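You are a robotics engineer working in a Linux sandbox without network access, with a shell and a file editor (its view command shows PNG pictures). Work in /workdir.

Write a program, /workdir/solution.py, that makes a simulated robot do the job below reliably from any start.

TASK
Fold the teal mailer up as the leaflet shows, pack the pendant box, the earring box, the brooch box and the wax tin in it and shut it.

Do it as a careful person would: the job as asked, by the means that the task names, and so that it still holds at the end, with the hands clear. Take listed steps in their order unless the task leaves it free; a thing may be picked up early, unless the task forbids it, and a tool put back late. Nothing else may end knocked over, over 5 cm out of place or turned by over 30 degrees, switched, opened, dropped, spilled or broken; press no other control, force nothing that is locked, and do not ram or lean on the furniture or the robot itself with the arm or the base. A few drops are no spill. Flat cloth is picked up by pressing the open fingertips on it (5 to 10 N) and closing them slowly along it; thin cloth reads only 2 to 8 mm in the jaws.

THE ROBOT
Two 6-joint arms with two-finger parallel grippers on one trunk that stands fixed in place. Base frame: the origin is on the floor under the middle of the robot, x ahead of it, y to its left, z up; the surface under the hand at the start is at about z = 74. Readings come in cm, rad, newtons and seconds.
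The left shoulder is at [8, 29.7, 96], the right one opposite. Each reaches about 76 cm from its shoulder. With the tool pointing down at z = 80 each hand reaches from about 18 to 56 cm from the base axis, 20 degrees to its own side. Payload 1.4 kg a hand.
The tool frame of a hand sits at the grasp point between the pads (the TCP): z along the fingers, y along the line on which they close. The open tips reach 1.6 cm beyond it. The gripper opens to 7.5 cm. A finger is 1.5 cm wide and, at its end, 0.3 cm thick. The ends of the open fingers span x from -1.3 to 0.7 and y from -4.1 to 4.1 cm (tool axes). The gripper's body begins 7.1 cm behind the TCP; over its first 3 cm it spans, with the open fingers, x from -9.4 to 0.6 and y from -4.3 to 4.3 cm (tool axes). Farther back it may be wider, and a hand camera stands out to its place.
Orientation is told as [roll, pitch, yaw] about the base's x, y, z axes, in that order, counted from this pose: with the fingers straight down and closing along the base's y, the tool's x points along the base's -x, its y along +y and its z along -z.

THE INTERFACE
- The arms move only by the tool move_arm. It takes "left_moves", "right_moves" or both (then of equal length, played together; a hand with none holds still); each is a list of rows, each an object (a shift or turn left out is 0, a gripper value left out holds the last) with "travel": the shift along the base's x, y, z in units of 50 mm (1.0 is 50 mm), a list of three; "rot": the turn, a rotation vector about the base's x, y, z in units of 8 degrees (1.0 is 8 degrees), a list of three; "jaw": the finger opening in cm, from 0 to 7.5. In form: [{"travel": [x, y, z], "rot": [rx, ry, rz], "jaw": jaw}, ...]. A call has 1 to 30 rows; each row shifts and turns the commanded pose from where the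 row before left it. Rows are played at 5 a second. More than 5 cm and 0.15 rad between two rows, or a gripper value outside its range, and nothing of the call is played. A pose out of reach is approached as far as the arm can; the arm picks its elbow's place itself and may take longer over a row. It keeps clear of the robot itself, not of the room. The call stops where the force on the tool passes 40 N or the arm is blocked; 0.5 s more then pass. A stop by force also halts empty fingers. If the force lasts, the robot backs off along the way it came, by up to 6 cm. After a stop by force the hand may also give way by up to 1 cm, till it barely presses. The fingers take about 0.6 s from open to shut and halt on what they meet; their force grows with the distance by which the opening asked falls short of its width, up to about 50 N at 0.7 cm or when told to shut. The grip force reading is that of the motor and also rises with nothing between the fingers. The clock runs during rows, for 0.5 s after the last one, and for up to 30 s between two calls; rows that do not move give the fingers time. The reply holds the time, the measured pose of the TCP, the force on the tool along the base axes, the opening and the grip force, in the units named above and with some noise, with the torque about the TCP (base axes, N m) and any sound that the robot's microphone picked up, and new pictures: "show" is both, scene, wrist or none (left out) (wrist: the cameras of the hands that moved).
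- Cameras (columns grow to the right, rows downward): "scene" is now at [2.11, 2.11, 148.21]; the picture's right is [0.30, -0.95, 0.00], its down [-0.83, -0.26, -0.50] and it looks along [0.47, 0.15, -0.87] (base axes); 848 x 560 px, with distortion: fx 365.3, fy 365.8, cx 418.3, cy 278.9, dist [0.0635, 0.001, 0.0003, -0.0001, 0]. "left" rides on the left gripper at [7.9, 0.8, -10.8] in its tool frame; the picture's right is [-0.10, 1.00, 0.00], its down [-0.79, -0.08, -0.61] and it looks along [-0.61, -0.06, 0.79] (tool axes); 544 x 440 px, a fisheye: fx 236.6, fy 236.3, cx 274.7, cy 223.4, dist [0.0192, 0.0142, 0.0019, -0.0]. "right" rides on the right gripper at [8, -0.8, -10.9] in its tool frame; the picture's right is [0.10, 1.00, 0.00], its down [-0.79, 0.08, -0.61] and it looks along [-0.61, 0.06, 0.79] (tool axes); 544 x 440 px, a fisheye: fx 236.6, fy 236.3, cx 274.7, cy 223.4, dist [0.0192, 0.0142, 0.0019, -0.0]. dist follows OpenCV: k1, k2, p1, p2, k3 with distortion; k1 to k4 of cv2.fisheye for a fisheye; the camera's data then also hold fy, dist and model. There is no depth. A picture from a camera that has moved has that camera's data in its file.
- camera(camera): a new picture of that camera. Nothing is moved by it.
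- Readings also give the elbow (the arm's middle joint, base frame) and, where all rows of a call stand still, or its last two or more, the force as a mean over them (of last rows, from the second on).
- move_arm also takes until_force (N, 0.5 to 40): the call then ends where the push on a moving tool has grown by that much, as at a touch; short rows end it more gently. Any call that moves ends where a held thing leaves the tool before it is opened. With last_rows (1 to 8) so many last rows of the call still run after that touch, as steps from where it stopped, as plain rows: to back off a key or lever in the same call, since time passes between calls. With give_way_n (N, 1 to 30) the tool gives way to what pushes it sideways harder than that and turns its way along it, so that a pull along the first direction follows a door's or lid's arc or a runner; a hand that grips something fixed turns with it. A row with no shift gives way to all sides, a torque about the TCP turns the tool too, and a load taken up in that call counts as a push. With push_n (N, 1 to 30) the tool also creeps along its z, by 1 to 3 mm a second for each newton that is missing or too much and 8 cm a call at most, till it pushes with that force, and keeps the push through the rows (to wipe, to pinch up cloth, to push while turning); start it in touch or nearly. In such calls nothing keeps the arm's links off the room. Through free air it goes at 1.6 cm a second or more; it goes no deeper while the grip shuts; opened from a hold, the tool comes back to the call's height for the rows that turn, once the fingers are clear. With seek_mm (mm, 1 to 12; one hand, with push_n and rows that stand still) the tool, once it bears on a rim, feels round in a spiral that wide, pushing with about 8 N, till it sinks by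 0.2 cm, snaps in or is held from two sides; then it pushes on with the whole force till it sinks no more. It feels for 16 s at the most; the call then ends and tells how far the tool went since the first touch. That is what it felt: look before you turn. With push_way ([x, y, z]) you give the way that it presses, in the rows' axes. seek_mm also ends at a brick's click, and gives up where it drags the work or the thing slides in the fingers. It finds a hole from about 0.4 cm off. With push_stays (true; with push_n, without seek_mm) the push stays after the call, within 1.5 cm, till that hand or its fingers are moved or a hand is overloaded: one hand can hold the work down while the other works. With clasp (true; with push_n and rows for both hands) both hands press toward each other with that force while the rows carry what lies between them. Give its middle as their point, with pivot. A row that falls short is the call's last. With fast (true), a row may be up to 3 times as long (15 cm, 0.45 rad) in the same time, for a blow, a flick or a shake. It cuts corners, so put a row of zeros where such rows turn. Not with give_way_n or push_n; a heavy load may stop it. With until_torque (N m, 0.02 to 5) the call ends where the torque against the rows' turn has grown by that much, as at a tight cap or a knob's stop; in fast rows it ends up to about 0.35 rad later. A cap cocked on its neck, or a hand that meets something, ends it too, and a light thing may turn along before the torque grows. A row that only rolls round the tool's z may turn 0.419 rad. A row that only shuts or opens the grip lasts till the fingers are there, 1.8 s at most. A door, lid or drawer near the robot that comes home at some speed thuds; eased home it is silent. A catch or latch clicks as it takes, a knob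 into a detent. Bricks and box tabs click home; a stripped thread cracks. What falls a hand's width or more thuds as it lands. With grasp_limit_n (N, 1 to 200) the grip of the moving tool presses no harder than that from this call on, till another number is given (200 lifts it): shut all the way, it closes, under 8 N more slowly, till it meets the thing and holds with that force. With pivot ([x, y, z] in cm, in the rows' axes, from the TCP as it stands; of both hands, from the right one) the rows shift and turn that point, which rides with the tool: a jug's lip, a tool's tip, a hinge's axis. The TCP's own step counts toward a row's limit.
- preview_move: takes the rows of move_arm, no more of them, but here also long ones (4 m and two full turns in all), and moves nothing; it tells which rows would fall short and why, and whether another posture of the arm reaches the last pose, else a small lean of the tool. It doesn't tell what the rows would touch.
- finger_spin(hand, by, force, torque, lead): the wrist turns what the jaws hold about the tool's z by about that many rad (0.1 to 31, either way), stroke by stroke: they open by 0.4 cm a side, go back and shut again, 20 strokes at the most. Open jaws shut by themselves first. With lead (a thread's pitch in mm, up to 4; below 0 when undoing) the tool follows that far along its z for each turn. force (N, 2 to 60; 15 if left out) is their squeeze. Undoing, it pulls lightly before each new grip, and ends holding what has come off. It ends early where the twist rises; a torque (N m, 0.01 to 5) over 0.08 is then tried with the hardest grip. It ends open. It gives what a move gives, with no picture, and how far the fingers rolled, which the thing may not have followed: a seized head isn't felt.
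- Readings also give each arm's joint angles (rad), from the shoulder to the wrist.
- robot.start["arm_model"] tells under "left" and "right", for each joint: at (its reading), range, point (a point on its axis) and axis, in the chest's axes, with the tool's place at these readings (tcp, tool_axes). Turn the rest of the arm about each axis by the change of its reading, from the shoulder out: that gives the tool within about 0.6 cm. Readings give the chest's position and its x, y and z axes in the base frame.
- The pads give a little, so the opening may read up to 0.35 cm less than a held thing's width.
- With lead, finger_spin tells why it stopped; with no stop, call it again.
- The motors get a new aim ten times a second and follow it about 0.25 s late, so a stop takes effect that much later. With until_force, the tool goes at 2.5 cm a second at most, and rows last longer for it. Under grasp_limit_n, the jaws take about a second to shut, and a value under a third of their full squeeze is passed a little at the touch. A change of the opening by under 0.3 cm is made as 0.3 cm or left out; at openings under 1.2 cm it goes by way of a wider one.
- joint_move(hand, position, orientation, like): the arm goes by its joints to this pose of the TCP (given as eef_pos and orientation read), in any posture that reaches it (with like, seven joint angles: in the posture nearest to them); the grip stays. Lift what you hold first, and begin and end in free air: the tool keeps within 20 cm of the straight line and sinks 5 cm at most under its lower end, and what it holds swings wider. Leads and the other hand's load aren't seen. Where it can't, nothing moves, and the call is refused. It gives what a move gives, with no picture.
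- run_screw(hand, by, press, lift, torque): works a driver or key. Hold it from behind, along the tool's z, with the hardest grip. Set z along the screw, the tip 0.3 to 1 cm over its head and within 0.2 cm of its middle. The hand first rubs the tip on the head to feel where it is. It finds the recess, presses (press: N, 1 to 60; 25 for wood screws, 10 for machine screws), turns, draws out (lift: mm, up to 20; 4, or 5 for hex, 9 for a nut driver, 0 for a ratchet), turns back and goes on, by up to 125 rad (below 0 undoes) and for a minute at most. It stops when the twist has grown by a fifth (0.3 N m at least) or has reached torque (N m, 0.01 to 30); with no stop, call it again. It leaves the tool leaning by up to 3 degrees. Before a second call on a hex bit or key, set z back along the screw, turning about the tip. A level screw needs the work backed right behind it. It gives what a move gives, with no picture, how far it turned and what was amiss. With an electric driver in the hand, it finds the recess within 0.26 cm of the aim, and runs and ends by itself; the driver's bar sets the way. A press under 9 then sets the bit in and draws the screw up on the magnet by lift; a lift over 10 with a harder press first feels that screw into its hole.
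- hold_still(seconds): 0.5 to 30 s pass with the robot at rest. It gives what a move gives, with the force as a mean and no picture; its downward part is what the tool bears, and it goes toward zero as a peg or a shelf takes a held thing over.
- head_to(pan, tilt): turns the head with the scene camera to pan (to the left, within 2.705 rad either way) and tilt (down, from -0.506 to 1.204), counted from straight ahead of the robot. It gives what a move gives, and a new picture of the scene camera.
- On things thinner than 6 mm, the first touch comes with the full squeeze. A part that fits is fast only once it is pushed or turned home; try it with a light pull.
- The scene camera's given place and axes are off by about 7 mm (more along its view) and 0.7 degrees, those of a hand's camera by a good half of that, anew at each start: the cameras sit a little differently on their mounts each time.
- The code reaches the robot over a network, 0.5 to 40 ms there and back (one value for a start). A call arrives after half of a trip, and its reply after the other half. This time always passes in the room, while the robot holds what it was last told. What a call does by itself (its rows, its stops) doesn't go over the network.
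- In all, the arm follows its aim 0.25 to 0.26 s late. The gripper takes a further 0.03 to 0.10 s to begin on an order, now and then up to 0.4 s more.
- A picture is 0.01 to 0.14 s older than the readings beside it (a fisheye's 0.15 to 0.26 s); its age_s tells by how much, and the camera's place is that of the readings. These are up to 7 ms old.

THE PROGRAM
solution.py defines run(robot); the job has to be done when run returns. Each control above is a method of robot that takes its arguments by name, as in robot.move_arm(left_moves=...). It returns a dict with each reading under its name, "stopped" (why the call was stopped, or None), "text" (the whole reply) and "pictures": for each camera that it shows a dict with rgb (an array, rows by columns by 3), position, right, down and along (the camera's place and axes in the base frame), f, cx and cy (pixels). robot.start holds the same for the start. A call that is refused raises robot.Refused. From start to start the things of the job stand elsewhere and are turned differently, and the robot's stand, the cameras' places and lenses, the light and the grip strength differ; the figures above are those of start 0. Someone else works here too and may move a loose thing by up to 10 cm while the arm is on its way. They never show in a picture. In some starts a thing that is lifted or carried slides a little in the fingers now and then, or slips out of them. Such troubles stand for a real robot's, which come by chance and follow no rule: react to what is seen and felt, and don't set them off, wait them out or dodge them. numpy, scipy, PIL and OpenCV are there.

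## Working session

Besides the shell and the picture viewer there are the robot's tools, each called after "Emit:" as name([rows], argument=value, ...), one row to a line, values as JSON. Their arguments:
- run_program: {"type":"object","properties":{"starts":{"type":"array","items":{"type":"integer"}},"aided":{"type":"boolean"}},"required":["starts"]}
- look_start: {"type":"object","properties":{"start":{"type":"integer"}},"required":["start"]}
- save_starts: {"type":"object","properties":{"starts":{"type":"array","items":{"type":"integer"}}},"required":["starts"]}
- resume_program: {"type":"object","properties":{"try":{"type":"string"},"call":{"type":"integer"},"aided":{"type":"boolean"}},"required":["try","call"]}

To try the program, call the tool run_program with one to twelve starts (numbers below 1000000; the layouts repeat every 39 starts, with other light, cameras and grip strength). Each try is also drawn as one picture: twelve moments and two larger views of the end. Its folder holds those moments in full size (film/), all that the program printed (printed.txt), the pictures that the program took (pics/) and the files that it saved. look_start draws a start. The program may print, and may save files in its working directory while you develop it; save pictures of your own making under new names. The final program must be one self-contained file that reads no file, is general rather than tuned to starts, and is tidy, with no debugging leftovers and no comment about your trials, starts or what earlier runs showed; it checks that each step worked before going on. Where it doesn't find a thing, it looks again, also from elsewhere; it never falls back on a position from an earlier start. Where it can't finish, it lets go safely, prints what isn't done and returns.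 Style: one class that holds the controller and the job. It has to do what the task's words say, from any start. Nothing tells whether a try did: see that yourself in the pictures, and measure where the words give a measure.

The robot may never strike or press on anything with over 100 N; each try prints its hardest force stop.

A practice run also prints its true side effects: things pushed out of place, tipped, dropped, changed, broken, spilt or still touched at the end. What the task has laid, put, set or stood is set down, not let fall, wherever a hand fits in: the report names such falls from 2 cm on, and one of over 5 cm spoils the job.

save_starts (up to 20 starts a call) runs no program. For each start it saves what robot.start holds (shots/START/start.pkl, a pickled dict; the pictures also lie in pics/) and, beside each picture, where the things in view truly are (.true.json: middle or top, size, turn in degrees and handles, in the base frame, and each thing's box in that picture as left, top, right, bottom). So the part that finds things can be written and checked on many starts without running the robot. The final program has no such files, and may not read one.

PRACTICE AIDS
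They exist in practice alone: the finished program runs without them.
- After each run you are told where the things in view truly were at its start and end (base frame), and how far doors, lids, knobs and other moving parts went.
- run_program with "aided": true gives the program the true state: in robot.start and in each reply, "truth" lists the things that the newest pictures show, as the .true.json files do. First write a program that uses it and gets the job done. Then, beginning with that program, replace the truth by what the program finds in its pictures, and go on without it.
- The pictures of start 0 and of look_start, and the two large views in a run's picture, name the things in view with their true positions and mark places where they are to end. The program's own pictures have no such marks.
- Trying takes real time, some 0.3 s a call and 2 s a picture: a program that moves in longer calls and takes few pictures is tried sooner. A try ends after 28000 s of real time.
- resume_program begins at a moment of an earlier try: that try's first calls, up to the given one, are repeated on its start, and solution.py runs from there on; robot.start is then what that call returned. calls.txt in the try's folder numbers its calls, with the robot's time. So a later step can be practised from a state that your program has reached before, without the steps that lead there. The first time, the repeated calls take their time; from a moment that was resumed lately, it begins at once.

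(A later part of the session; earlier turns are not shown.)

```bash
cd /workdir/dev; cat p1_head.py p2_arm.py
```

```text
"""Folds the teal mailer up, packs the four things in it and shuts it.

Lengths are in cm and angles in degrees, joint angles in rad. The mailer's frame has its origin
on the table under the middle of the floor panel, u toward the lid and v to the left. Strokes
are written for the left hand and mirrored for the right one.
"""
from itertools import product

import cv2
import numpy as np
from scipy.optimize import least_squares
from scipy.spatial import cKDTree
from scipy.spatial.transform import Rotation

TABLE = 74.0
CARD = 0.3
SIDE = {'left': 1, 'right': -1}
OTHER = {'left': 'right', 'right': 'left'}
JOINTS = [0, 1, 3, 4, 5, 6]
DOWN = np.diag([-1.0, 1.0, -1.0])       # the tool's axes with the fingers straight down
TIP = np.array([0.2, 0.0, 1.6])         # between the fingertips, in the tool's frame
FREE = np.zeros(6)                      # a push: force, and torque about the TCP
STIFFNESS = np.array([15000, 25000, 14000, 1400, 1400, 670])     # of the joints, in N cm per rad
PLATE = np.array([(16.5, y, z) for y in range(-40, 41, 2) for z in (81.5, 84, 87)])     # the robot's own front edge

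# The mailer's left half: name -> (parent, hinge runs along, hinge's place, outline when flat).
CUT = {
    'floor': (None, None, 0, [(-5.15, 8.83), (5.15, 8.83)]),
    'front': ('floor', 'v', -5.15, [(-9.4, 0), (-9.55, 0.55), (-9.95, 0.95), (-10.5, 1.1), (-10.5, 8.5), (-5.15, 8.5)]),
    'back': ('floor', 'v', 5.15, [(5.15, 8.5), (10.47, 8.5)]),
    'lid': ('back', 'v', 10.47, [(10.47, 7.72), (20.43, 7.72)]),
    'tuck': ('lid', 'v', 20.43, [(20.43, 7.27), (23.2, 7.27), (24.1, 7.0), (24.8, 6.3), (25.1, 5.3)]),
    'front ear': ('front', 'u', 8.5, [(-10.37, 8.5), (-10.13, 10.85), (-8.7, 13.2), (-5.8, 13.2), (-5.5, 12.9), (-5.5, 8.5)]),
    'back ear': ('back', 'u', 8.5, [(5.5, 8.5), (5.5, 12.9), (5.8, 13.2), (8.7, 13.2), (10.13, 10.85), (10.37, 8.5)]),
    'outer': ('floor', 'u', 8.83, [(-5.28, 8.83), (-5.28, 14.14), (5.28, 14.14), (5.28, 8.83)]),
    'top': ('outer', 'u', 14.14, [(-4.97, 14.14), (-4.93, 14.81), (4.93, 14.81), (4.97, 14.14)]),
    'inner': ('top', 'u', 14.81, [(-4.93, 14.81), (-4.63, 19.97), (4.63, 19.97), (4.93, 14.81)]),
    'wing': ('lid', 'u', 7.72, [(10.7, 7.72), (10.75, 8.4), (11.5, 9.4), (12.3, 10.3), (13.1, 11.05), (14.1, 11.7),
                                (15.2, 12.13), (18.3, 12.13), (19.85, 7.72)]),
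}


class Trouble(Exception):
    """A step did not work and cannot be mended."""


def spin(vector):
    """The rotation matrix of a rotation vector in rad."""
    angle = np.linalg.norm(vector)
    if angle < 1e-12:
        return np.eye(3)
    x, y, z = np.asarray(vector) / angle
    k = np.array([[0, -z, y], [z, 0, -x], [-y, x, 0]])
    return np.eye(3) + np.sin(angle) * k + (1 - np.cos(angle)) * k @ k


def rx(a):
    return spin([np.radians(a), 0, 0])


def ry(a):
    return spin([0, np.radians(a), 0])


def rz(a):
    return spin([0, 0, np.radians(a)])


def cos(a):
    return np.cos(np.radians(a))


def sin(a):
    return np.sin(np.radians(a))


def turn_between(start, end):
    return Rotation.from_matrix(end @ start.T).as_rotvec()


def upright(matrix):
    """The rotation nearest to a matrix of rounded figures."""
    u, _, vt = np.linalg.svd(matrix)
    return u @ vt


def lean(out=0, ahead=0, turn=0):
    """The left hand's axes: turned about its fingers, then with the wrist toward the robot, then outward."""
    return rx(-out) @ ry(-ahead) @ rz(turn) @ DOWN


def lowest(axes, y=0):
    """The lowest point of a fingertip in the tool's frame, for the left hand with these axes."""
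    return TIP - np.array([0.5, 0.15, 0]) * np.clip(10 * axes[2], -1, 1) + [0, y, 0]


def make_panels():
    """All panels: name -> (parent, point on the hinge, axis that folds it up, anticlockwise outline)."""
    panels = {}
    for name, (parent, along, place, half) in CUT.items():
        half = np.array(half, float)
        if along == 'u':
            shapes = {f'{hand} {name}': (parent if parent in panels else f'{hand} {parent}', [0, s * place, CARD / 2],
                                         [s, 0, 0], half * [1, s]) for hand, s in SIDE.items()}
        else:
            whole = np.vstack([half, (half[half[:, 1] > 0] * [1, -1])[::-1]])
            shapes = {name: (parent, [place, 0, CARD / 2], [0, -np.sign(place), 0], whole)}
        for key, (parent, point, axis, outline) in shapes.items():
            if cv2.contourArea(outline.astype(np.float32), oriented=True) < 0:
                outline = outline[::-1]
            panels[key] = (parent, np.array(point, float), np.array(axis, float), outline)
    return panels


PANELS = make_panels()


def make_edges():
    """Points along the card's cut edges and creases: panel, place when flat, outward normal, whether cut."""
    names, points, normals = [], [], []
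    for name, (_, _, _, outline) in PANELS.items():
        for a, b in zip(outline, np.roll(outline, -1, 0)):
            length = np.linalg.norm(b - a)
            count = int(length / 0.5)
            for k in range(count):
                names.append(name)
                points.append(a + (b - a) * (k + 0.5) / count)
                normals.append([(b - a)[1] / length, -(b - a)[0] / length])
    cut = [all(cv2.pointPolygonTest(p[3].astype(np.float32), tuple(point + 0.5 * np.array(normal)), False) < 0
               for p in PANELS.values()) for point, normal in zip(points, normals)]
    flat = np.zeros((len(names), 1))
    return np.array(names), np.hstack([points, flat]), np.hstack([normals, flat]), np.array(cut)


EDGE_PANEL, EDGE_POINT, EDGE_NORMAL, EDGE_CUT = make_edges()


def fold(angles):
    """Every panel's rotation and shift from its flat place, for the given crease angles."""
    poses = {None: (np.eye(3), np.zeros(3))}
    for name, (parent, point, axis, _) in PANELS.items():
        rot, shift = poses[parent]
        turn = spin(axis * np.radians(angles.get(name, 0)))
        poses[name] = (rot @ turn, shift + rot @ (point - turn @ point))
    return poses


def frame(place):
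    """Rotation and origin of a frame on the table, given as x, y and turn."""
    return rz(place[2]), np.array([place[0], place[1], TABLE])


def project(picture, points, eye=None):
    """Pixels of points in the base frame, seen from eye (place and axes) or from the picture's own."""
    place, axes = eye or picture['eye']
    local = (np.asarray(points, float) - place) @ axes
    x, y, z = local[..., 0], local[..., 1], local[..., 2]
    k = picture['dist']
    if picture['model'] == 'fisheye':
        r = np.hypot(x, y)
        t = np.arctan2(r, z)
        scale = t * (1 + t**2 * (k[0] + t**2 * (k[1] + t**2 * (k[2] + t**2 * k[3])))) / np.maximum(r, 1e-9)
        a, b = x * scale, y * scale
    else:
        x, y = x / z, y / z
        r2 = x * x + y * y
        scale = 1 + r2 * (k[0] + r2 * (k[1] + r2 * k[4]))
        a = x * scale + 2 * k[2] * x * y + k[3] * (r2 + 2 * x * x)
        b = y * scale + k[2] * (r2 + 2 * y * y) + 2 * k[3] * x * y
    return np.stack([picture['cx'] + picture['f'] * a, picture['cy'] + picture['fy'] * b], -1)


def sample(image, pixels):
    pixels = pixels.astype(np.float32)
    return cv2.remap(image, pixels[..., 0], pixels[..., 1], cv2.INTER_LINEAR)



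def card_points(angles):
    """The points along all the card's edges in the mailer's frame, for the given crease angles."""
    points = EDGE_POINT + [0, 0, CARD / 2]
    for name, (rot, shift) in fold(angles).items():
        points[EDGE_PANEL == name] = points[EDGE_PANEL == name] @ rot.T + shift
    return points


def grazes(pose, points, margin):
    """Whether a hand in this pose comes that near to any of the points."""
    x, y, z = ((points - pose[0]) @ pose[1]).T
    depth = TIP[2] - z
    wide = np.where(depth > 7, 4.5, (pose[2] or 0) / 2 + 0.25 + 0.25 * depth)
    hand = ((depth > -margin) & (depth < 26) & (x < 0.7 + margin) & (np.abs(y) < wide + margin)
            & (-x < np.minimum(0.3 + 1.2 * depth, 9.5) + margin))
    return (hand | (np.linalg.norm([x - 8, y, z + 11], axis=0) < 2.5 + margin)).any()

class Job:
    def __init__(self, robot):
        self.robot = robot
        self.reading = robot.start
        self.arm = {hand: self.arm_model(hand) for hand in SIDE}
        self.flaws = {hand: np.zeros(15) for hand in SIDE}      # joint zeros, shoulder shift, camera mount
        self.scene_flaws = np.zeros(6)
        self.aim, self.joints, self.push = {}, {}, {}
        for hand in SIDE:
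            self.take_aim(hand)
        self.place = None                                       # the mailer's x, y and turn
        self.angles = dict.fromkeys(list(PANELS)[1:], 0.0)
        self.things = {}                                        # name -> x, y and turn
        self.leaflet = np.zeros((0, 3))                         # points along its foot

    # ---- the arms ----

    def arm_model(self, hand):
        start = self.robot.start
        model = start['arm_model'][hand]
        chest, axes = np.array(start['chest position']), np.array(start['chest axes']).T
        axis = np.array(model['axis'])[JOINTS] @ axes.T
        return {'at': np.array(model['at'])[JOINTS], 'range': np.array(model['range'])[JOINTS],
                'point': np.array(model['point'])[JOINTS] @ axes.T + chest,
                'axis': axis / np.linalg.norm(axis, axis=1)[:, None],
                'tcp': axes @ model['tcp'] + chest, 'tool': upright(axes @ np.array(model['tool_axes']).T)}

    def forward(self, hand, q):
        """The TCP, the tool's axes and each joint's point and axis at these joint angles."""
        arm = self.arm[hand]
        rot, shift, points, axes = np.eye(3), np.zeros(3), [], []
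        for point, axis, angle in zip(arm['point'], arm['axis'], q - arm['at']):
            points.append(rot @ point + shift)
            axes.append(rot @ axis)
            turn = spin(axis * angle)
            rot, shift = rot @ turn, shift + rot @ (point - turn @ point)
        return rot @ arm['tcp'] + shift, rot @ arm['tool'], np.array(points), np.array(axes)

    def inverse(self, hand, tcp, rot, seed=None):
        """The joint readings that truly give this pose, and how far they stay from the joints' ends."""
        arm, flaws = self.arm[hand], self.flaws[hand]
        zeros, tcp = np.radians(flaws[:6]), tcp - flaws[6:9]
        if seed is None:
            away = tcp - arm['point'][0]
            q = np.array([np.arctan2(away[1], away[0]) * arm['axis'][0][2], 0.9, 1.5, 0.6, 1.57, 0])
            x = self.forward(hand, q)[1].T @ rot[:, 0]
            q[5] = np.arctan2(x[1], x[0]) * np.sign(arm['axis'][5] @ arm['tool'][:, 2])
        else:
            q = seed + zeros
        for _ in range(40):
            at, axes_at, points, axes = self.forward(hand, q)
            miss = np.r_[tcp - at, 20 * turn_between(axes_at, rot)]
            if np.linalg.norm(miss) < 0.005:
                break
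            jacobian = np.vstack([np.cross(axes, at - points).T, 20 * axes.T])
            step = np.linalg.solve(jacobian.T @ jacobian + 0.3 * np.eye(6), jacobian.T @ miss)
            q = q + step * min(1, 0.5 / np.abs(step).max())
        q = q - zeros
        spare = min((q - arm['range'][:, 0]).min(), (arm['range'][:, 1] - q).min())
        return q, spare if np.linalg.norm(miss) < 0.05 else -1.0

    def read_joints(self, hand):
        return np.array(self.reading[f'{hand}_joint angles'])[JOINTS]

    def read_pose(self, hand):
        rot = Rotation.from_euler('xyz', self.reading[f'{hand}_orientation']).as_matrix() @ DOWN
        return np.array(self.reading[f'{hand}_eef_pos'], float), rot

    def true_pose(self, hand, q, flaws=None):
        flaws = self.flaws[hand] if flaws is None else flaws
        tcp, rot, _, _ = self.forward(hand, q + np.radians(flaws[:6]))
        return tcp + flaws[6:9], rot

    def take_aim(self, hand):
        """After a stop, the arm is aimed at where it stands."""
        self.aim[hand], self.joints[hand], self.push[hand] = self.read_pose(hand), self.read_joints(hand), FREE

    def hand_pose(self, hand):
        """The TCP and the tool's axes as they truly are now."""
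        q = self.read_joints(hand)
        tcp, rot = self.true_pose(hand, q)
        return tcp + self.read_pose(hand)[0] - self.forward(hand, q)[0], rot

    def play(self, paths, **options):
        """Plays lists of (joint angles, jaw, push), one for each hand that moves.

        The joints are springs, so a push is made by aiming them beyond their angles by its torque.
        """
        length = max(len(path) for path in paths.values())
        for first in range(0, length, 30):
            moves = {}
            for hand, path in paths.items():
                rows = moves[f'{hand}_moves'] = []
                for k in range(first, min(first + 30, length)):
                    q, jaw, push = path[min(k, len(path) - 1)]
                    tcp, rot, points, axes = self.forward(hand, q)
                    torques = np.cross(axes, tcp - points) @ push[:3] + axes @ push[3:]
                    tcp, rot = self.forward(hand, q + torques / STIFFNESS)[:2]
                    rows.append({'travel': ((tcp - self.aim[hand][0]) / 5).tolist(),
                                 'rot': (np.degrees(turn_between(self.aim[hand][1], rot)) / 8).tolist()})
                    if jaw is not None:
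                        rows[-1]['jaw'] = float(jaw)
                    self.aim[hand], self.joints[hand], self.push[hand] = (tcp, rot), q, push
            self.reading = self.robot.move_arm(**moves, **options)
            if self.reading['stopped'] or 'out of reach' in self.reading['text']:
                for hand in SIDE if self.reading['stopped'] else paths:
                    self.take_aim(hand)
                raise Trouble(f'a move was cut short ({self.reading["stopped"] or "out of reach"})')

    def line(self, hand, poses, step, start=None):
        """A path along straight lines through poses (TCP, axes, jaw, push), step cm a row."""
        q, _, push = start or (self.joints[hand], None, self.push[hand])
        tcp, rot = self.true_pose(hand, q)
        path = []
        for goal, axes, jaw, force in poses:
            turn = turn_between(rot, axes)
            begin, end = tcp + rot @ TIP, goal + axes @ TIP
            count = int(max(1, np.ceil(np.linalg.norm(end - begin) / step - 0.01),
                            np.ceil(np.linalg.norm(turn) / 0.12 + np.linalg.norm((force - push)[:3]) / 6)))
            for k in np.arange(1, count + 1) / count:
                now = spin(turn * k) @ rot
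                q, spare = self.inverse(hand, begin + (end - begin) * k - now @ TIP, now, q)
                if spare < 0:
                    raise Trouble(f'the {hand} hand cannot reach {np.round(end)}')
                path.append((q, jaw, push + (force - push) * k))
            tcp, rot, push = goal, axes, force
        return path

    def swing(self, hand, start, goal, height, jaw):
        """A path by the joints from one set of angles to another, with the fingertips kept that far over the table."""
        fine = [self.forward(hand, start + (goal - start) * k)[:2] for k in np.linspace(0, 1, 11)]
        count = 1 + int(10 * max(max(np.linalg.norm(b[0] - a[0]) / 3.5, np.linalg.norm(turn_between(a[1], b[1])) / 0.135)
                                 for a, b in zip(fine, fine[1:])))
        path = []
        for k in np.arange(1, count + 1) / count:
            q = start + (goal - start) * k
            tcp, rot = self.true_pose(hand, q)
            sag = TABLE + height - (tcp + rot @ TIP)[2]
            if sag > 0.3:
                raised, spare = self.inverse(hand, tcp + [0, 0, sag], rot, q)
                q = raised if spare > 0 else q
            path.append((q, jaw, FREE))
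        return path

    def to_base(self, hand, point, axes, jaw=None, force=(0, 0, 0), finger=TIP, place=None):
        """The pose that puts a point of the hand at a point of the mailer's frame, mirrored for the right hand."""
        mirror = np.diag([1.0, SIDE[hand], 1.0])
        rot, origin = frame(self.place if place is None else place)
        axes = rot @ mirror @ axes @ mirror
        arm, force = axes @ mirror @ finger, rot @ mirror @ force
        return origin + rot @ mirror @ point - arm, axes, jaw, np.r_[force, np.cross(arm, force)]

    def where(self, hand, finger=TIP):
        """Where a point of the hand is in the mailer's frame, mirrored for the right hand."""
        mirror = np.diag([1.0, SIDE[hand], 1.0])
        rot, origin = frame(self.place)
        tcp, axes = self.hand_pose(hand)
        return mirror @ rot.T @ (tcp + axes @ mirror @ finger - origin)

    def follow(self, hand, poses, step=1.0, **options):
        self.play({hand: self.line(hand, poses, step)}, **options)

    def stroke(self, hand, stops, step=1.0, finger=TIP, **options):
        """Moves through stops (point, axes, and if need be jaw and force) of the mailer's frame."""
        self.follow(hand, [self.to_base(hand, *stop, finger=finger) for stop in stops], step, **options)

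    def above(self, hand, tcp, rot, height):
        """The pose over this one with the fingertips that high, drawn toward the shoulder as far as its reach asks."""
        up = max(0, TABLE + height - (tcp + rot @ TIP)[2])
        home = (self.arm[hand]['point'][0] - tcp) * [1, 1, 0]
        for back in (0, 1, 2, 3.5, 5, 7, 10):
            over = tcp + [0, 0, up] + back * home / np.linalg.norm(home)
            q, spare = self.inverse(hand, over, rot)
            if spare > 0.02:
                return (over, rot, None, FREE), q
        raise Trouble(f'the {hand} hand cannot reach over {np.round(tcp)}')

    def travel(self, hand, pose, height=8.0):
        """Eases off, goes up to a free height, over to a pose and down to it."""
        here = self.true_pose(hand, self.joints[hand])
        eased = [(*here, None, FREE)] if self.push[hand].any() else []
        path = self.line(hand, eased + [self.above(hand, *here, height)[0]], 2.5)
        path += self.swing(hand, path[-1][0], self.above(hand, *pose[:2], height)[1], height, pose[2])
        path += self.line(hand, [pose], 2.0, path[-1])
        self.play({hand: path})

    def reach(self, hand, point, axes, jaw=0, height=8.0, finger=TIP):
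        self.travel(hand, self.to_base(hand, point, axes, jaw, finger=finger), height)

    def hold_down(self, hand, u, v, axes, force, height=4.0):
        """Pins the card to the table with the shut fingertips."""
        finger, touch = lowest(axes), [u, v, CARD + 0.05]
        self.reach(hand, [u, v, 1.2], axes, 0, height, finger)
        self.stroke(hand, [(touch, axes), (touch, axes, 0, [0, 0, -force])], 0.4, finger)

    def park(self, *hands):
        """Takes the hands out of the way, to their own sides."""
        for hand in hands or SIDE:
            self.travel(hand, (np.array([28, 34 * SIDE[hand], TABLE + 21]), DOWN, None, FREE), 12)

    def wait(self, seconds):
        self.reading = self.robot.hold_still(seconds=seconds)
```

```bash
cd /workdir/dev; cat p3_cal.py p5_move.py
```

```text
    # ---- the cameras ----

    def eye(self, picture, flaws):
        """Where a picture was truly taken from, given the flaws of its camera and arm."""
        place, axes = picture['told']
        if picture['camera'] == 'scene':
            return place + axes @ flaws[:3], axes @ spin(np.radians(flaws[3:]))
        told_tcp, told_rot = picture['tool']
        tcp, rot = self.true_pose(picture['camera'], picture['joints'], flaws)
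        return (tcp + rot @ (told_rot.T @ (place - told_tcp) + flaws[9:12]),
                rot @ spin(np.radians(flaws[12:])) @ told_rot.T @ axes)

    def snap(self, camera='scene'):
        """A new picture, with its viewpoint and with maps of how much each pixel looks like card and like wood."""
        picture = dict(self.robot.camera(camera=camera)['pictures'][camera], camera=camera)
        picture['told'] = (np.array(picture['position']),
                           upright(np.stack([picture['right'], picture['down'], picture['along']], 1)))
        if camera != 'scene':
            picture['joints'] = self.read_joints(camera)
            picture['tool'] = self.forward(camera, picture['joints'])[:2]
        picture['eye'] = self.eye(picture, self.scene_flaws if camera == 'scene' else self.flaws[camera])
        return self.colour_maps(picture)

    @staticmethod
    def colour_maps(picture):
        sharp = picture['rgb'].astype(np.float32)
        r, g, b = cv2.split(cv2.GaussianBlur(sharp, (0, 0), 0.8))
        total = r + g + b + 25
        picture['teal'], picture['wood'] = ((g + b) / 2 - r) / total, (r - b) / total
        wood = picture['wood'] > 0.1
        ratio = np.median((g + b)[wood] / (r[wood] + 0.1)) if wood.any() else 1.3
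        picture['card'] = sharp[..., 1] + sharp[..., 2] - ratio * sharp[..., 0]
        return picture

    @staticmethod
    def find_edges(picture, points, outward, reach, eye=None):
        """Looks for the step from card to table near each point. Gives its pixel, its normal and whether it is there."""
        pixels = project(picture, points, eye)
        normals = project(picture, points + 0.05 * outward, eye) - pixels
        along = project(picture, points + 0.05 * np.cross([0, 0, 1], outward), eye) - pixels
        across = np.stack([along[:, 1], -along[:, 0]], 1) / np.linalg.norm(along, axis=1)[:, None]
        normals = across * np.sign((across * normals).sum(1))[:, None]
        offsets = np.arange(-reach - 4, reach + 4.01, 0.5)
        ray = pixels[:, None] + normals[:, None] * offsets[None, :, None]
        card, teal, wood = (sample(picture[key], ray) for key in ('card', 'teal', 'wood'))
        k = np.arange(8, len(offsets) - 8)
        level = (card[:, k - 5] + card[:, k - 6] + card[:, k - 7]) / 6
        step = ((teal[:, k - 5] > 0.13) & (teal[:, k - 8] > 0.13) & (teal[:, k + 5] < 0.1) & (wood[:, k + 8] > 0.06)
                & (card[:, k] >= level) & (card[:, k + 1] < level))
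        found = np.where(step, offsets[k] + 0.5 * (card[:, k] - level) / np.maximum(card[:, k] - card[:, k + 1], 1e-6), 1e3)
        found = found[np.arange(len(points)), np.abs(found).argmin(1)]
        return pixels + normals * found[:, None], normals, found < 1e2

    def fit_flat(self, picture, place, free_eye=False, reaches=(12, 6, 3, 2)):
        """Fits the flat mailer's outline, by its place or by the viewpoint. Gives the place and the edges seen."""
        flat, outward = EDGE_POINT[EDGE_CUT] + [0, 0, CARD], EDGE_NORMAL[EDGE_CUT]

        def pose(x):
            eye = (picture['eye'][0] + x[:3], spin(x[3:] / 20) @ picture['eye'][1]) if free_eye else picture['eye']
            return frame(place if free_eye else place + x * [1, 1, 3]), eye

        def misfit(x):
            (rot, origin), eye = pose(x)
            miss = ((project(picture, flat[seen] @ rot.T + origin, eye) - pixels[seen]) * normals[seen]).sum(1)
            return np.r_[miss, (x - guess) * 0.05 * reach]

        guess = np.zeros(6 if free_eye else 3)
        for reach in reaches:
            (rot, origin), eye = pose(guess)
            pixels, normals, seen = self.find_edges(picture, flat @ rot.T + origin, outward @ rot.T, reach, eye)
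            fit = least_squares(misfit, guess, loss='cauchy', f_scale=max(0.4, reach / 4), max_nfev=15)
            guess = fit.x
        seen[seen] = np.abs(fit.fun[:-len(guess)]) < 1.2
        return place if free_eye else place + guess * [1, 1, 3], (flat[seen], pixels[seen], normals[seen])

    def find_flat(self, picture):
        """The flat mailer's place, wherever it lies, or None."""
        grid = np.stack(np.meshgrid(np.arange(-15, 110, 0.5), np.arange(-70, 70, 0.5), [TABLE]), -1)[:, :, 0]
        pixels = project(picture, grid)
        view = (sample(picture['teal'], pixels) > 0.13) * 1.0 - (sample(picture['wood'], pixels) > 0.08)
        matches = []
        for turn in range(-180, 180, 5):
            shape = np.zeros((113, 113), np.uint8)
            for _, _, _, outline in PANELS.values():
                cv2.fillPoly(shape, [np.round(outline @ rz(turn)[:2, :2].T * 2 + 56).astype(np.int32)], 1)
            pattern = 2.0 * shape - cv2.dilate(shape, np.ones((7, 7), np.uint8))
            score = cv2.matchTemplate(view.astype(np.float32), pattern.astype(np.float32), cv2.TM_CCORR)
            _, best, _, (i, j) = cv2.minMaxLoc(score)
            matches.append((best / np.abs(pattern).sum(), *grid[j + 56, i + 56, :2], turn))
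        score, *place = max(matches)
        place, edges = self.fit_flat(picture, np.array(place))
        return place if score > 0.5 and len(edges[0]) > 60 else None

    @staticmethod
    def find_fingertips(pictures):
        """The pixel where the shut fingers end: they are the one thing that is dark in every picture."""
        light = cv2.GaussianBlur(np.max([p['rgb'].max(2) for p in pictures], 0).astype(np.float32), (0, 0), 0.6)
        tcp, rot = pictures[0]['tool']
        column, row = project(pictures[0], tcp + rot @ [0.7, 0, 1.6], pictures[0]['told']).astype(int)
        patch = cv2.resize(light[row - 30:row + 40, column - 30:column + 30], None, fx=4, fy=4)
        rows, columns = np.nonzero(patch < (np.percentile(patch, 3) + np.percentile(patch, 30)) / 2)
        end = rows < rows.min() + 12
        return np.array([column - 30 + (columns[end].mean() + 0.5) / 4 - 0.5, row - 30 + rows.min() / 4 - 0.5])

    def viewpoints(self, hand):
        """Poses in which the hand's camera has the mailer before it, with the hand turned in different ways."""
        rot, origin = frame(self.place)
        middle = origin + rot @ [4, 0, 0]
        poses = []
        for out, ahead, turn, height in ((0, 0, 20, 12), (0, 35, 0, 7), (45, 20, 0, 7), (35, 0, -40, 12),
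                                         (40, 0, -90, 8), (10, 30, -80, 8), (-10, 10, -40, 7)):
            options = []
            for x in range(31, 50, 3):
                for y in range(-12, 28, 3):
                    tcp, axes = self.to_base(hand, [x, y, height], lean(out, ahead, turn), place=(0, 0, 0))[:2]
                    camera, along = tcp + axes @ [8, 0, -11], axes @ [-0.45, 0, 0.89]
                    seen = camera + along * (camera[2] - TABLE) / max(-along[2], 0.4)
                    options.append((np.linalg.norm(seen - middle), tcp, axes))
            for _, tcp, axes in sorted(options, key=lambda option: option[0]):
                if self.inverse(hand, tcp, axes)[1] > 0.12:
                    poses.append((tcp, axes, 0, FREE))
                    break
        return poses

    def calibrate(self):
        """Finds the mailer, and from its outline in all cameras the flaws of the arms and cameras."""
        scene = self.snap()
        self.place = self.find_flat(scene)
        if self.place is None:
            return False
        views, tips = [], {}
        for hand in SIDE:
            pictures = []
            for pose in self.viewpoints(hand):
                self.travel(hand, pose, 7)
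                self.wait(0.5)
                pictures.append(self.snap(hand))
            self.park(hand)
            tips[hand] = pictures[0], self.find_fingertips(pictures)
            views += [(p, self.fit_flat(p, self.place, True, (30, 20, 10, 5, 3, 2))[1]) for p in pictures]
        again = self.find_flat(self.snap())
        views = [(p, edges) for p, edges in views if len(edges[0]) > 90]
        if again is None or np.abs(again - self.place).max() > 0.4 or any(
                sum(p['camera'] == hand for p, _ in views) < 4 for hand in SIDE):
            return False
        views.append((scene, self.fit_flat(scene, self.place, True)[1]))
        self.adjust(views, tips)
        return True

    def adjust(self, views, tips):
        arm_spread = [1.5, 1.5, 1.5, 2, 2, 4, 0.25, 0.25, 0.2, 0.5, 0.4, 0.6, 0.4, 0.4, 0.4]
        spread = np.r_[5, 5, 5, 0.7, 0.7, 1.2, 0.7, 0.7, 0.7, arm_spread, arm_spread]

        def split(x):
            x = x * spread
            return self.place + x[:3], {'scene': x[3:9], 'left': x[9:24], 'right': x[24:]}

        def misfit(x):
            place, flaws = split(x)
            rot, origin = frame(place)
            misses = [x]
            for picture, (points, pixels, normals) in views:
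                eye = self.eye(picture, flaws[picture['camera']])
                weight = 2.0 if picture['camera'] == 'scene' else 0.25
                misses.append(weight * ((project(picture, points @ rot.T + origin, eye) - pixels) * normals).sum(1))
            for hand, (picture, pixel) in tips.items():
                tcp, axes = self.true_pose(hand, picture['joints'], flaws[hand])
                misses.append(project(picture, tcp + axes @ [0.6, 0, 1.5], self.eye(picture, flaws[hand])) - pixel)
            return np.concatenate(misses)

        fit = least_squares(misfit, np.zeros(len(spread)), loss='soft_l1', f_scale=2, max_nfev=25)
        self.place, self.flaws = split(fit.x)
        self.scene_flaws = self.flaws.pop('scene')
        self.fit = fit


    # ---- shifting the mailer ----

    def obstacles(self):
        """Points on the leaflet and on the things that lie about."""
        points = [self.leaflet + [0, 0, z] for z in range(0, 21, 3)]
        for x, y, _ in self.things.values():
            points.append([(x + 2.6 * cos(a), y + 2.6 * sin(a), TABLE + 1.8) for a in range(0, 360, 45)])
        return np.vstack(points)

    def can_reach(self, hand, pose, obstacles):
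        wrist = pose[0] - 20 * pose[1][:, 2]
        return (np.linalg.norm(wrist - self.arm[hand]['point'][1]) < 58 and not grazes(pose, obstacles, 1.2)
                and not grazes(pose, PLATE, 2.5) and self.inverse(hand, *pose[:2])[1] > 0.06)

    def pushes(self, goal):
        """Pushes at the card's edges, the most useful first: the fingertip's way, and where the mailer ends."""
        card = card_points(self.angles)
        rot, origin = frame(self.place)
        middle = card[:, :2].mean(0)
        radius = 0.9 * np.sqrt(((card[:, :2] - middle)**2).sum(1).mean())
        low = EDGE_CUT & (card[:, 2] < 0.5)
        rim, outward = card[low, :2], EDGE_NORMAL[low, :2]
        roomy = cKDTree(card[:, :2]).query(rim + 1.2 * outward)[0] > 1.1
        beside = [cKDTree(rim).query(rim + side * outward[:, ::-1] * [1, -1])[0] < 0.3 for side in (-1, 1)]
        foot = cKDTree(np.vstack([self.obstacles()[:, :2], [[1e3, 0]]]))
        target = frame(goal)[0][:2, :2] @ middle + goal[:2]
        options = []
        for point, normal in zip(*(a[roomy & beside[0] & beside[1]][::3] for a in (rim, outward))):
            for slant in (-12, 0, 12):
                force, arm = -rz(slant)[:2, :2] @ normal, point - middle
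                rate = np.degrees(arm[0] * force[1] - arm[1] * force[0]) / radius**2
                at, turn = rot[:2, :2] @ middle + origin[:2], self.place[2]
                way, crowding = [rot[:2, :2] @ (point + k * normal) + origin[:2] for k in (1.2, 0.3)], 0
                for _ in range(min(14, int(45 / (0.7 * abs(rate) + 1e-3)))):
                    at, turn = at + 0.7 * rz(turn + 0.35 * rate)[:2, :2] @ force, turn + 0.7 * rate
                    axes = rz(turn)[:2, :2]
                    way = way + [at + axes @ (arm + 0.3 * normal)]
                    room = foot.query((card[::6, :2] - middle) @ axes.T + at)[0].min()
                    crowding += max(0, 1.5 - room)**2
                    miss = np.sum((at - target)**2) + (radius * np.radians((turn - goal[2] + 180) % 360 - 180))**2
                    options.append((np.sqrt(miss) + 3 * crowding, np.array(way), np.r_[at - axes @ middle, turn]))
        return [option[1:] for option in sorted(options, key=lambda option: option[0])]

    def pusher(self, way):
        """A hand and its poses for drawing a fingertip along a way on the table, or None.

        The fingers trail the wrist, since a fingertip that points ahead jams on the table.
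        """
        rot, origin = frame(self.place)
        card = card_points(self.angles)
        raised = card[card[:, 2] > 0.5] @ rot.T + origin
        obstacles = self.obstacles()
        heading = np.r_[way[-1] - way[1], 0] / np.linalg.norm(way[-1] - way[1])
        for hand in sorted(SIDE, key=lambda hand: -SIDE[hand] * way[:, 1].mean()):
            away = np.r_[way.mean(0) - self.arm[hand]['point'][0][:2], 0]
            bearing = np.degrees(np.arctan2(away[1], away[0]))
            for back, turn in product((0, 15, 28, 38), (0, 35, -35)):
                tilt = 12 * heading - back * away / np.linalg.norm(away)
                axes = spin(np.radians(np.cross([0, 0, 1], tilt))) @ rz(bearing + turn) @ DOWN
                poses = [(np.r_[point, TABLE - 0.05] - axes @ lowest(axes), axes, 0, FREE) for point in way]
                if (tilt @ heading > 6 and np.linalg.norm(tilt) < 42 and not grazes(poses[0], raised, 1.5)
                        and all(self.can_reach(hand, pose, obstacles) for pose in (poses[0], poses[-1]))):
                    return hand, poses
        return None

    def shove(self, goal, slack=(1.2, 2, 4)):
        """Pushes the mailer by its edges to a place."""
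        for _ in range(24):
            if (np.abs((self.place - goal + 180) % 360 - 180) < slack).all():
                return
            for way, end in self.pushes(goal)[:400]:
                if (found := self.pusher(way)):
                    break
            else:
                break
            hand, poses = found
            self.travel(hand, (poses[0][0] + [0, 0, 1], *poses[0][1:]), 8)
            self.follow(hand, poses + [(poses[-2][0] + [0, 0, 1], *poses[-1][1:])], 0.7)
            self.place = end
            self.park(hand)
            self.look()
        raise Trouble('the mailer could not be pushed to where it can be folded')
```

```bash
cd /workdir/dev; cat p6_fold.py; cat geo.py dry.py d.sh mk.sh
```

```text
    # ---- folding ----

    def prise(self, hand, edge, out, length, axes, tilt):
        """Bends a flat panel of that length up at its edge, so that a finger fits under it.

        One fingertip stands behind the crease and the other on the table beyond the edge. The jaws
        nip the edge and go on closing, while the hand rocks over the standing finger.
        """
        out = np.array([*out, 0.0])
        wide = min(7.5, length + 2.3)

        def rock(angle, gap, reach, jaw, height=CARD - 0.05, force=(0, 0, 0)):
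            finger = [0.2 - 0.5 * np.clip(10 * axes[2, 0], -1, 1), -np.sign(axes[:, 1] @ out) * gap / 2, 1.6]
            tilted = spin(np.cross(out, [0, 0, 1]) * np.radians(angle)) @ axes
            return self.to_base(hand, [*edge, height] - reach * out, tilted, jaw, force, finger)

        force, gap = [0, 0, -20] - 4 * out, length + 0.8
        self.travel(hand, rock(-3.5, wide, wide - 0.5, wide, 1.3), 4)
        self.follow(hand, [rock(-3.5, wide, wide - 0.5, wide), rock(-3.5, wide, wide - 0.5, wide, force=[0, 0, -18])], 0.5)
        self.follow(hand, [rock(-3.5, wide - 0.7, wide - 0.6, length - 0.3, force=force)], 0.5, grasp_limit_n=7.5)
        self.note(hand)
        poses = []
        for angle in np.linspace(0, tilt, 4):
            reach = length + gap * cos(angle) - np.sqrt(length**2 - (gap * sin(angle))**2)
            poses.append(rock(angle, gap, reach, None, force=force))
        self.follow(hand, poses, 0.45)
        self.wait(0.5)
        self.note(hand)
        self.follow(hand, [rock(tilt, gap, reach, gap + 1.2, 0.6), rock(tilt / 2, gap, reach, gap + 1.2, 2.5)], 1)

    def note(self, hand):
        pass

    def sweep(self, hand, crease, behind, angles, finger=TIP, step=1.2):
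        """Pushes a panel round its crease; behind gives the hand's stop for each angle."""
        self.stroke(hand, [behind(angle) for angle in angles], step, finger)

    def raise_back(self, hand):
        """Lifts the lid by its wing and folds the back wall far over, so that it stays upright."""
        def behind(angle, v=None):
            v = v or np.interp(angle, [0, 10, 25], [8.7, 8.4, 6.5])
            flat = lean(np.interp(angle, [0, 15, 60, 120, 160], [65, 78, 78, 68, 55]), np.interp(angle, [0, 60, 140], [22, 16, 5]))
            axes = flat @ rz(np.interp(angle, [0, 20, 140], [0, 12, 100]))
            return [5.15 + 11.5 * cos(angle) + 0.15 * sin(angle), v, 0.25 + 11.5 * sin(angle)], axes

        other, finger = OTHER[hand], np.array([0.6, 3.75, 1.6])
        self.hold_down(other, 0, 6, lean(35, 0, -90), 18)
        self.reach(hand, *behind(0, 13.2), 7.5, 4, finger)
        self.sweep(hand, 'back', behind, [0, 5, 10, 17, 25, 40, 55, 70, 80], finger)
        self.sweep(hand, 'back', behind, [65, 50, 38], finger, 2)
        self.hold_down(other, -2, 11, lean(40, 10), 18, 3)
        self.sweep(hand, 'back', behind, [50, 65, 80, 95, 110, 125, 140, 148, 154], finger)
        self.wait(5)
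        self.sweep(hand, 'back', behind, [140, 125, 110, 95, 76], finger, 1.5)
        self.angles['back'] = 82
        self.stroke(hand, [behind(76, 15)], 2, finger)

    def raise_front(self, hand):
        """Gets under the front wall's edge and folds the wall far over, so that it stays upright."""
        def pressed(angle, force=3.3):
            reach = np.interp(angle, [0, 40, 90], [4.7, 4.5, 4.2])
            along, across = np.array([-cos(angle), 0, sin(angle)]), np.array([sin(angle), 0, cos(angle)])
            return ([-5.15, 2.5, 0.15] + reach * along - 0.3 * across, lean(12, np.interp(angle, [20, 120], [29, 48]), -90),
                    0, force * across * np.interp(angle, [8, 30, 135, 145], [0, 1, 1, 1.8]))

        axes = pressed(0)[1]
        self.hold_down(OTHER[hand], 1.2, 2, lean(42, 4, -90), 20)
        self.reach(hand, [-11.5, 2.5, 1.2], axes, 0, 4)
        self.stroke(hand, [([-11, 2.5, 0.5], axes), ([-10.2, 2.5, 0.5], axes)], 0.7)
        self.sweep(hand, 'front', pressed, [8, 20, 35, 50, 65, 80, 95, 110, 125, 135, 145], step=0.8)
        self.wait(5)
        self.sweep(hand, 'front', lambda angle: pressed(angle, 0), [130, 110, 90, 70], step=1.2)
        self.angles['front'] = 82
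        self.stroke(hand, [(pressed(70)[0] + [-1, 0, 3], pressed(70)[1])], 2)

    def fold_ear(self, hand, wall):
        """Folds an ear far in, so that it stays inside the side wall. A low push spares the wall's own crease."""
        ear, sign = f'{hand} {wall} ear', 1 if wall == 'back' else -1
        rot, shift = fold(self.angles)[wall]

        def pressed(angle, force=1.1, reach=None):
            reach = reach or np.interp(angle, [0, 60], [4.0, 3.7])
            along, across = np.array([0, cos(angle), sin(angle)]), np.array([0, -sin(angle), cos(angle)])
            late = np.interp(angle, [30, 120], [0, 1])
            axes = lean(45, 27 - 10 * late, -108 - 12 * late) if wall == 'back' else lean(42, 0, -90 + 20 * late)
            low = np.interp(angle, [60, 135], [1.6, 1.0])
            return (rot @ ([sign * (5.15 + low), 8.5, 0.15] + reach * along - 0.3 * across) + shift, axes,
                    0, force * rot @ across * np.interp(angle, [0, 20], [0, 1]))

        self.reach(hand, *pressed(-15, 0, 7.5)[:3], 7)
        self.sweep(hand, ear, pressed, [-25, 0, 20, 40, 60, 80, 100, 120, 134], step=0.8)
        self.wait(5)
        self.sweep(hand, ear, lambda angle: pressed(angle, 0), [120, 100, 65])
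        self.angles[ear] = 82
        self.stroke(hand, [(pressed(65)[0] + [0, 4, 2], pressed(65)[1])], 2)

    def roll_side(self, hand):
        """Lifts a side wall, rolls its inner wall over the ears and squeezes it until the tab clicks."""
        def pressed(total):
            outer = np.interp(total, [14, 30, 120], [0, 1, 90])
            top = np.interp(total, [14, 30, 120, 140, 210], [1, 7, 7, 19, 88])
            rot, shift = fold({'left outer': outer, 'left top': top, 'left inner': total - outer - top})['left inner']
            point = rot @ [-0.7, 19.1, -0.1] + shift
            axes = lean(np.interp(total, [14, 90, 150], [32, 38, 0]), np.interp(total, [14, 60], [15, 30]))
            gap = np.interp(total, [150, 165, 180, 200], [0, 6.0, 5.8, 9.0 - point[1]]) if total < 200 else 9.0 - point[1]
            force = rot[:, 2] * np.interp(total, [14, 30, 115, 130, 185, 215], [0, 0.8, 0.8, 1.7, 1.7, 0])
            return point + [0, gap / 2, 0], axes, gap, force

        axes = pressed(14)[1]
        self.reach(hand, [-0.7, 21.3, 1.2], axes, 0, 7)
        self.stroke(hand, [([-0.7, 20.8, 0.55], axes), ([-0.7, 19.6, 0.55], axes)], 0.7)
        self.sweep(hand, f'{hand} side', pressed, [20, 30, 45, 60, 75, 90, 105, 120, 135, 150, 153, 156, 159, 162, 165,
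                                                    180, 190, 200, 210, 220, 230, 240, 250, 260], step=0.9)
        self.stroke(hand, [pressed(268)[:2] + (0,)] * 3, grasp_limit_n=30)
        self.note(hand)
        self.angles.update({f'{hand} {name}': 90 for name in ('outer', 'top', 'inner', 'front ear', 'back ear')})
import pickle,numpy as np,cv2
from job import *
from scipy.spatial import cKDTree, ConvexHull
np.set_printoptions(precision=1,suppress=True,linewidth=200)
class FR:
    start=pickle.load(open('/workdir/shots/33/start.pkl','rb'))
J=Job(FR); J.place=np.array([42.,0,0])
def hull_pts(V,ds=0.45):
    V=np.array(V,float); out=[]
    for a,b,c in V[ConvexHull(V).simplices]:
        n=int(max(np.linalg.norm(b-a),np.linalg.norm(c-a),np.linalg.norm(c-b))/ds)+1
        i,k=np.mgrid[:n+1,:n+1].reshape(2,-1); m=i+k<=n; out.append(a+np.outer(i[m]/n,b-a)+np.outer(k[m]/n,c-a))
    P=np.vstack(out); return P[np.unique(np.round(P/(ds*.7)),axis=0,return_index=True)[1]]
def box(x,y,z): return [(a,b,c) for a in x for b in y for c in z]
PROF=[(0.7,1.6),(-0.3,1.6),(-1.2,0.6),(-3.5,-2),(-6.2,-4.2),(-9.5,-5.5),(0.7,-5.5)]
th=lambda z:0.25+(1.6-z)*0.25
def slab(p): return hull_pts([(x,y,z) for x,z in p for y in(0,th(z))],.35)
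FING=np.vstack([slab([(0.7,1.6),(-.3,1.6),(-3.5,-2),(.7,-2)]),slab([(.7,-2),(-3.5,-2),(-6.2,-4.2),(.7,-4.2)]),slab([(.7,-4.2),(-6.2,-4.2),(-9.5,-5.5),(.7,-5.5)]),hull_pts(box((-9.5,.7),(0,2.0),(-5.5,-7.1)),.6)])
cyl=lambda c,r,z0,z1:[(c+r*cos(a),r*sin(a),z) for a in range(0,360,30) for z in(z0,z1)]
BODY=np.vstack([hull_pts(box((-9.4,.6),(-4.3,4.3),(-7.1,-9.3)),.7),hull_pts(cyl(-4.4,3,-9,-17),.8)])
CAM=np.vstack([hull_pts(box((6.6,9.6),(-1.4,1.4),(-9.6,-12.8)),.7),hull_pts(box((-2,7),(-.5,.5),(-11,-12)),.7)])
def sph(c,r,n=60):
    k=np.arange(n)+.5; ph=np.arccos(1-2*k/n); t=np.pi*(1+5**.5)*k
    return c+r*np.c_[np.cos(t)*np.sin(ph),np.sin(t)*np.sin(ph),np.cos(ph)]
def caps(a,b,r): return np.vstack([sph(a+(b-a)*k,r) for k in np.linspace(0,1,int(np.linalg.norm(b-a)/2)+2)])
def parts(h,pose,q=None):
    tcp,R,jaw=pose[:3]; jaw=jaw or 0; q,sp=J.inverse(h,tcp,R); _,_,P,A=J.forward(h,q)
    W=P[5]+A[5]*((P[4]-P[5])@A[5]); o=(P[4]-W)/np.linalg.norm(P[4]-W)
    d={'fA':(FING+[0,jaw/2,0])@R.T+tcp,'fB':((FING+[0,jaw/2,0])*[1,-1,1])@R.T+tcp,'body':BODY@R.T+tcp,'cam':(CAM+[0,.8*SIDE[h],0])@R.T+tcp,
       'wrist':np.vstack([caps(W,W+o*5.5,3.2),caps(W+o*4,P[3]+o*1,3.2),caps(P[3]-A[3]*1,P[3]+A[3]*1,3.6)]),'fore':caps(P[2],P[3],3.6),'upper':caps(P[1],P[2],4.8)}
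    return d,sp,q
def panel_d(X,name,poses):
    rot,sh=poses[name]; F,O=frame(J.place); L=((X-O)@F-sh)@rot; poly=PANELS[name][3]
    a=poly[None]; b=np.roll(poly,-1,0)[None]; p=L[:,None,:2]
    t=np.clip(((p-a)*(b-a)).sum(2)/((b-a)**2).sum(2),0,1); d=np.linalg.norm(p-a-t[...,None]*(b-a),axis=2).min(1)
    ins=(((a[...,1]>p[...,1])!=(b[...,1]>p[...,1]))&(p[...,0]<a[...,0]+(p[...,1]-a[...,1])*(b[...,0]-a[...,0])/(b[...,1]-a[...,1]+1e-12))).sum(1)%2==1
    return np.hypot(np.where(ins,0,d),L[:,2]-CARD/2)-CARD/2
def plate(X): return np.hypot(np.maximum(X[:,0]-16.5,0),np.maximum(np.abs(X[:,2]-84.2)-2.8,0)).min()
def both(**k):
    o={}
    for n,v in k.items():
        n=n.replace('_',' ')
        if n in PANELS: o[n]=v
        else: o['left '+n]=v; o['right '+n]=v
    return o
def check(L=None,R=None,angles={},lim=1.0,skip=(),tag=''):
    poses=fold(angles); out=[]; D={}
    for h,p in(('left',L),('right',R)):
        if p is None: continue
        d,sp,q=parts(h,p); D[h]=d; s=f'{h[0].upper()}: spare {sp:.2f}'
        for k in('fA','fB','body','cam','wrist'):
            z=d[k][:,2].min()-TABLE
            if z<lim and k[0]!='f': s+=f' {k}/table {z:.1f}'
            if plate(d[k])<2.5: s+=f' {k}/plate {plate(d[k]):.1f}'
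        for n in PANELS:
            if n in skip: continue
            c=min((panel_d(d[k],n,poses).min(),k) for k in('fA','fB','body','cam','wrist'))
            if c[0]<lim: s+=f' {c[1]}/{n} {c[0]:.1f}'
        out.append(s)
    if len(D)==2:
        t={k:cKDTree(v) for k,v in D['right'].items()}
        c=min((t[b].query(D['left'][a][::2])[0].min(),a,b) for a in D['left'] for b in t); out.append('LR %.1f %s/%s'%c)
    print(tag,' | '.join(out)); return D
def view(D,angles,size=430,c=(2,0,7),sc=9):
    F,O=frame(J.place); poses=fold(angles); ims=[]
    for Rv in(np.array([[0,-1,0],[-1,0,0],[0,0,1.]]),np.array([[0,-1,0],[0,0,-1],[-1,0,0.]]),np.array([[-1,0,0],[0,0,-1],[0,1,0.]])):
        im=np.full((size,size,3),255,np.uint8); pr=lambda X:(((X-c)@Rv.T)[:,:2]*sc+size/2).astype(np.int32)
        for h,col in(('left',(200,60,60)),('right',(60,60,200))):
            for k,X in D.get(h,{}).items():
                for p in pr((X-O)@F): cv2.circle(im,tuple(map(int,p)),0,col if k[0]!='f' or k=='fore' else (0,0,0))
        for n in PANELS:
            rot,sh=poses[n]; cv2.polylines(im,[pr(np.c_[PANELS[n][3],np.full(len(PANELS[n][3]),CARD/2)]@rot.T+sh)],True,(0,150,0),1)
        ims.append(im)
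    return np.hstack(ims)
def P(h,pt,R,jaw=0,finger=TIP): return J.to_base(h,np.array(pt,float),R,jaw,finger=finger)

def clear(h,pose,angles,skip=(),other=None,sub=3):
    "smallest clearance and its name"
    q,sp=J.inverse(h,pose[0],pose[1])
    if sp<0.06: return (-9,'reach')
    d=parts(h,pose)[0]; poses=fold(angles); out=[]
    F=np.vstack([d['fA'][::sub],d['fB'][::sub]]); B=np.vstack([d[k][::sub] for k in('body','cam','wrist')])
    out.append((B[:,2].min()-TABLE-.5,'table')); out.append((plate(B)-1.5,'plate'))
    for n in PANELS:
        out.append((panel_d(B,n,poses).min()-.5,'B/'+n))
        if n not in skip and n!='floor': out.append((panel_d(F,n,poses).min(),'F/'+n))
    if other is not None: out.append((other.query(np.vstack([F,B,d['fore'][::3]]),distance_upper_bound=9)[0].min()-1.5,'LR'))
    c=min(out); return round(float(c[0]),1),c[1]
def tree(h,pose): return cKDTree(np.vstack(list(parts(h,pose)[0].values())))
# offline dry run: python dry.py eN.py [x y yaw]
import sys,pickle,numpy as np
sys.path.insert(0,'/workdir/dev')
import geo; from geo import *
import job
LOG=[]
class Dev(Job):
    def __init__(s,robot=None,state=None):
        Job.__init__(s,FR); s.n=0; s.jaw={h:0 for h in SIDE}; s.place=np.array([float(a) for a in sys.argv[2:5]] or [42.6,2.5,5.4])
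        if state:
            d=pickle.load(open('/workdir/runs/'+state+'.pkl','rb')); d.pop('n'); keep=dict(d); s.__dict__.update(keep)
            s.push={h:p if len(p)==6 else FREE for h,p in s.push.items()}
            for h in SIDE: s.jaw[h]=s.reading[h+'_finger_gap']
        s.reading=dict(s.reading); s.__dict__.setdefault('things',{}); s.__dict__.setdefault('leaflet',np.zeros((0,3))); s.robot=s; s.T={}; s.last=None; s.start=FR.start
    def head_to(s,**k): return s.reading
    def play(s,paths,**o):
        geo.J.place=s.place; geo.J.flaws=s.flaws; geo.J.arm=s.arm; worst={}; n=max(len(p) for p in paths.values()); s.n+=1; poses=fold(s.angles); cache={}
        for k in range(n):
            for h,p in paths.items():
                q,jaw,s.push[h]=p[min(k,len(p)-1)]; s.joints[h]=q; s.jaw[h]=s.jaw[h] if jaw is None else jaw
                t,R=s.forward(h,q)[:2]
                if np.linalg.norm(t-s.aim[h][0])>4.9 or np.linalg.norm(turn_between(s.aim[h][1],R))>.149: worst['ROW '+h]=(-1,k)
                s.aim[h]=(t,R)
            if k%max(1,n//7) and k!=n-1: continue
            D={}
            for h in SIDE:
                if h in paths or h not in cache: cache[h]=parts(h,(*s.true_pose(h,s.joints[h]),s.jaw[h]))[0]
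                D[h]=cache[h]
            def note(key,v,lim):
                if v<lim and v<worst.get(key,(9,))[0]: worst[key]=(v,k)
            t={b:cKDTree(v) for b,v in D['right'].items()}
            c=min((t[b].query(D['left'][a][::3],distance_upper_bound=4)[0].min(),a,b) for a in D['left'] for b in t); note(f'LR {c[1]}/{c[2]}',c[0],2.6)
            for h in SIDE:
                q=s.joints[h]; r=s.arm[h]['range']; note(h[0]+' spare*10',10*min((q-r[:,0]).min(),(r[:,1]-q).min()),.6)
                for p in('fA','fB','body','cam','wrist'):
                    X=D[h][p]
                    if p[0]!='f': note(f'{h[0]} {p}/table',X[:,2].min()-TABLE,1.2)
                    note(f'{h[0]} {p}/plate',plate(X),2.5)
                    for nm in PANELS:
                        if any(abs(s.angles.get(x,0))>5 for x in(nm,PANELS[nm][0],'back' if nm in('tuck','left wing','right wing') else nm)) or p[0]!='f':
                            note(f'{h[0]} {p if p[0]!="f" else "fing"}/{nm}',panel_d(X[::2],nm,poses).min(),.4 if p[0]=='f' else 1)
        for h in SIDE:
            t,R=s.forward(h,s.joints[h])[:2]; s.reading[h+'_eef_pos']=t; s.reading[h+'_orientation']=Rotation.from_matrix(R@DOWN).as_euler('xyz'); s.reading[h+'_joint angles']=np.insert(s.joints[h],2,0); s.reading[h+'_finger_gap']=s.jaw[h] if 'grasp_limit_n' not in o or s.jaw[h]>0 else 6.1
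        s.D=D
        worst={k:v for k,v in worst.items() if not k.endswith('fing/'+str(s.__dict__.get('crease')))}
        if s.__dict__.get('quiet'): worst={k:v for k,v in worst.items() if k.split('/')[-1] not in PANELS}
        import traceback; st=traceback.extract_stack(); top=[f for f in st if f.name=='run'][0]
        fr=[f for f in st if f.name not in('play','stroke','travel','<module>','reach','follow','sweep','run')]
        key=f'{top.lineno}:'+'>'.join(f.name for f in fr[:2])
        if not LOG or LOG[-1][0]!=key: LOG.append((key,{}))
        ang=s.angles.get(s.__dict__.get('crease'),'')
        for a,v in worst.items():
            if v[0]<LOG[-1][1].get(a,(9,))[0]: LOG[-1][1][a]=(v[0],f'{fr[-1].lineno if fr else 0}/{ang:.0f}' if ang!='' else '')
        return True
    def sweep(s,h,crease,behind,angles,finger=TIP,step=1.2):
        s.crease=crease
        for a in angles:
            s.quiet=True; Job.sweep(s,h,crease,behind,[a],finger,step); s.quiet=False
            s.angles[crease]=max(0,min(a,140))
            if crease.endswith('side'):
                del s.angles[crease]; o=np.interp(a,[14,30,120],[0,1,90]); t=np.interp(a,[14,30,120,140,210],[1,7,7,19,88]); s.crease=h+' inner'; s.angles.update({h+' outer':o,h+' top':t,h+' inner':a-o-t})
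            s.play({h:[(s.joints[h],None,s.push[h])]})
    def wait(s,t): pass
    def snap(s,*a): pass
    shot=snap
    def calibrate(s): return True
    def fit_flat(s,p,place,*a): return place,None
    def look(s,*a,**k): pass
    def save(s,n): pass
    def sync(s): pass
    def say(s,*a,**k): pass
    def A(s,*a): return ''
    def draw(s,f='/tmp/m.png'): cv2.imwrite(f,view(s.D,s.angles)[...,::-1])
g=dict(vars(job)); g.update(Dev=Dev,print=lambda *a,**k:None,DRY=True,pickle=pickle)
exec(compile(open(sys.argv[1]).read(),sys.argv[1],'exec'),g)
try: g['run'](None); end='dry ok'
except Trouble as e: end=f'TROUBLE {e}'
for k,w in LOG:
    if w: print(k,' '.join(f'{a} {v[0]:.1f}@{v[1]};' for a,v in w.items()))
print(end)
#!/bin/sh
# build + dry run, hiding intended finger contacts
./mk.sh $1; python dry.py "$@" 2>&1 | sed -E "s#[lr] fing/($SKIP) [-0-9.@/]*;##g" | grep -v '^[0-9]*:[a-z_>]* *$' | tail -${N:-25}
#!/bin/sh
cd /workdir/dev; cat p[0-9]_*.py > job.py; cat job.py devtail.py $1 > ../solution.py; python -c "compile(open('/workdir/solution.py').read(),'s','exec')"
```

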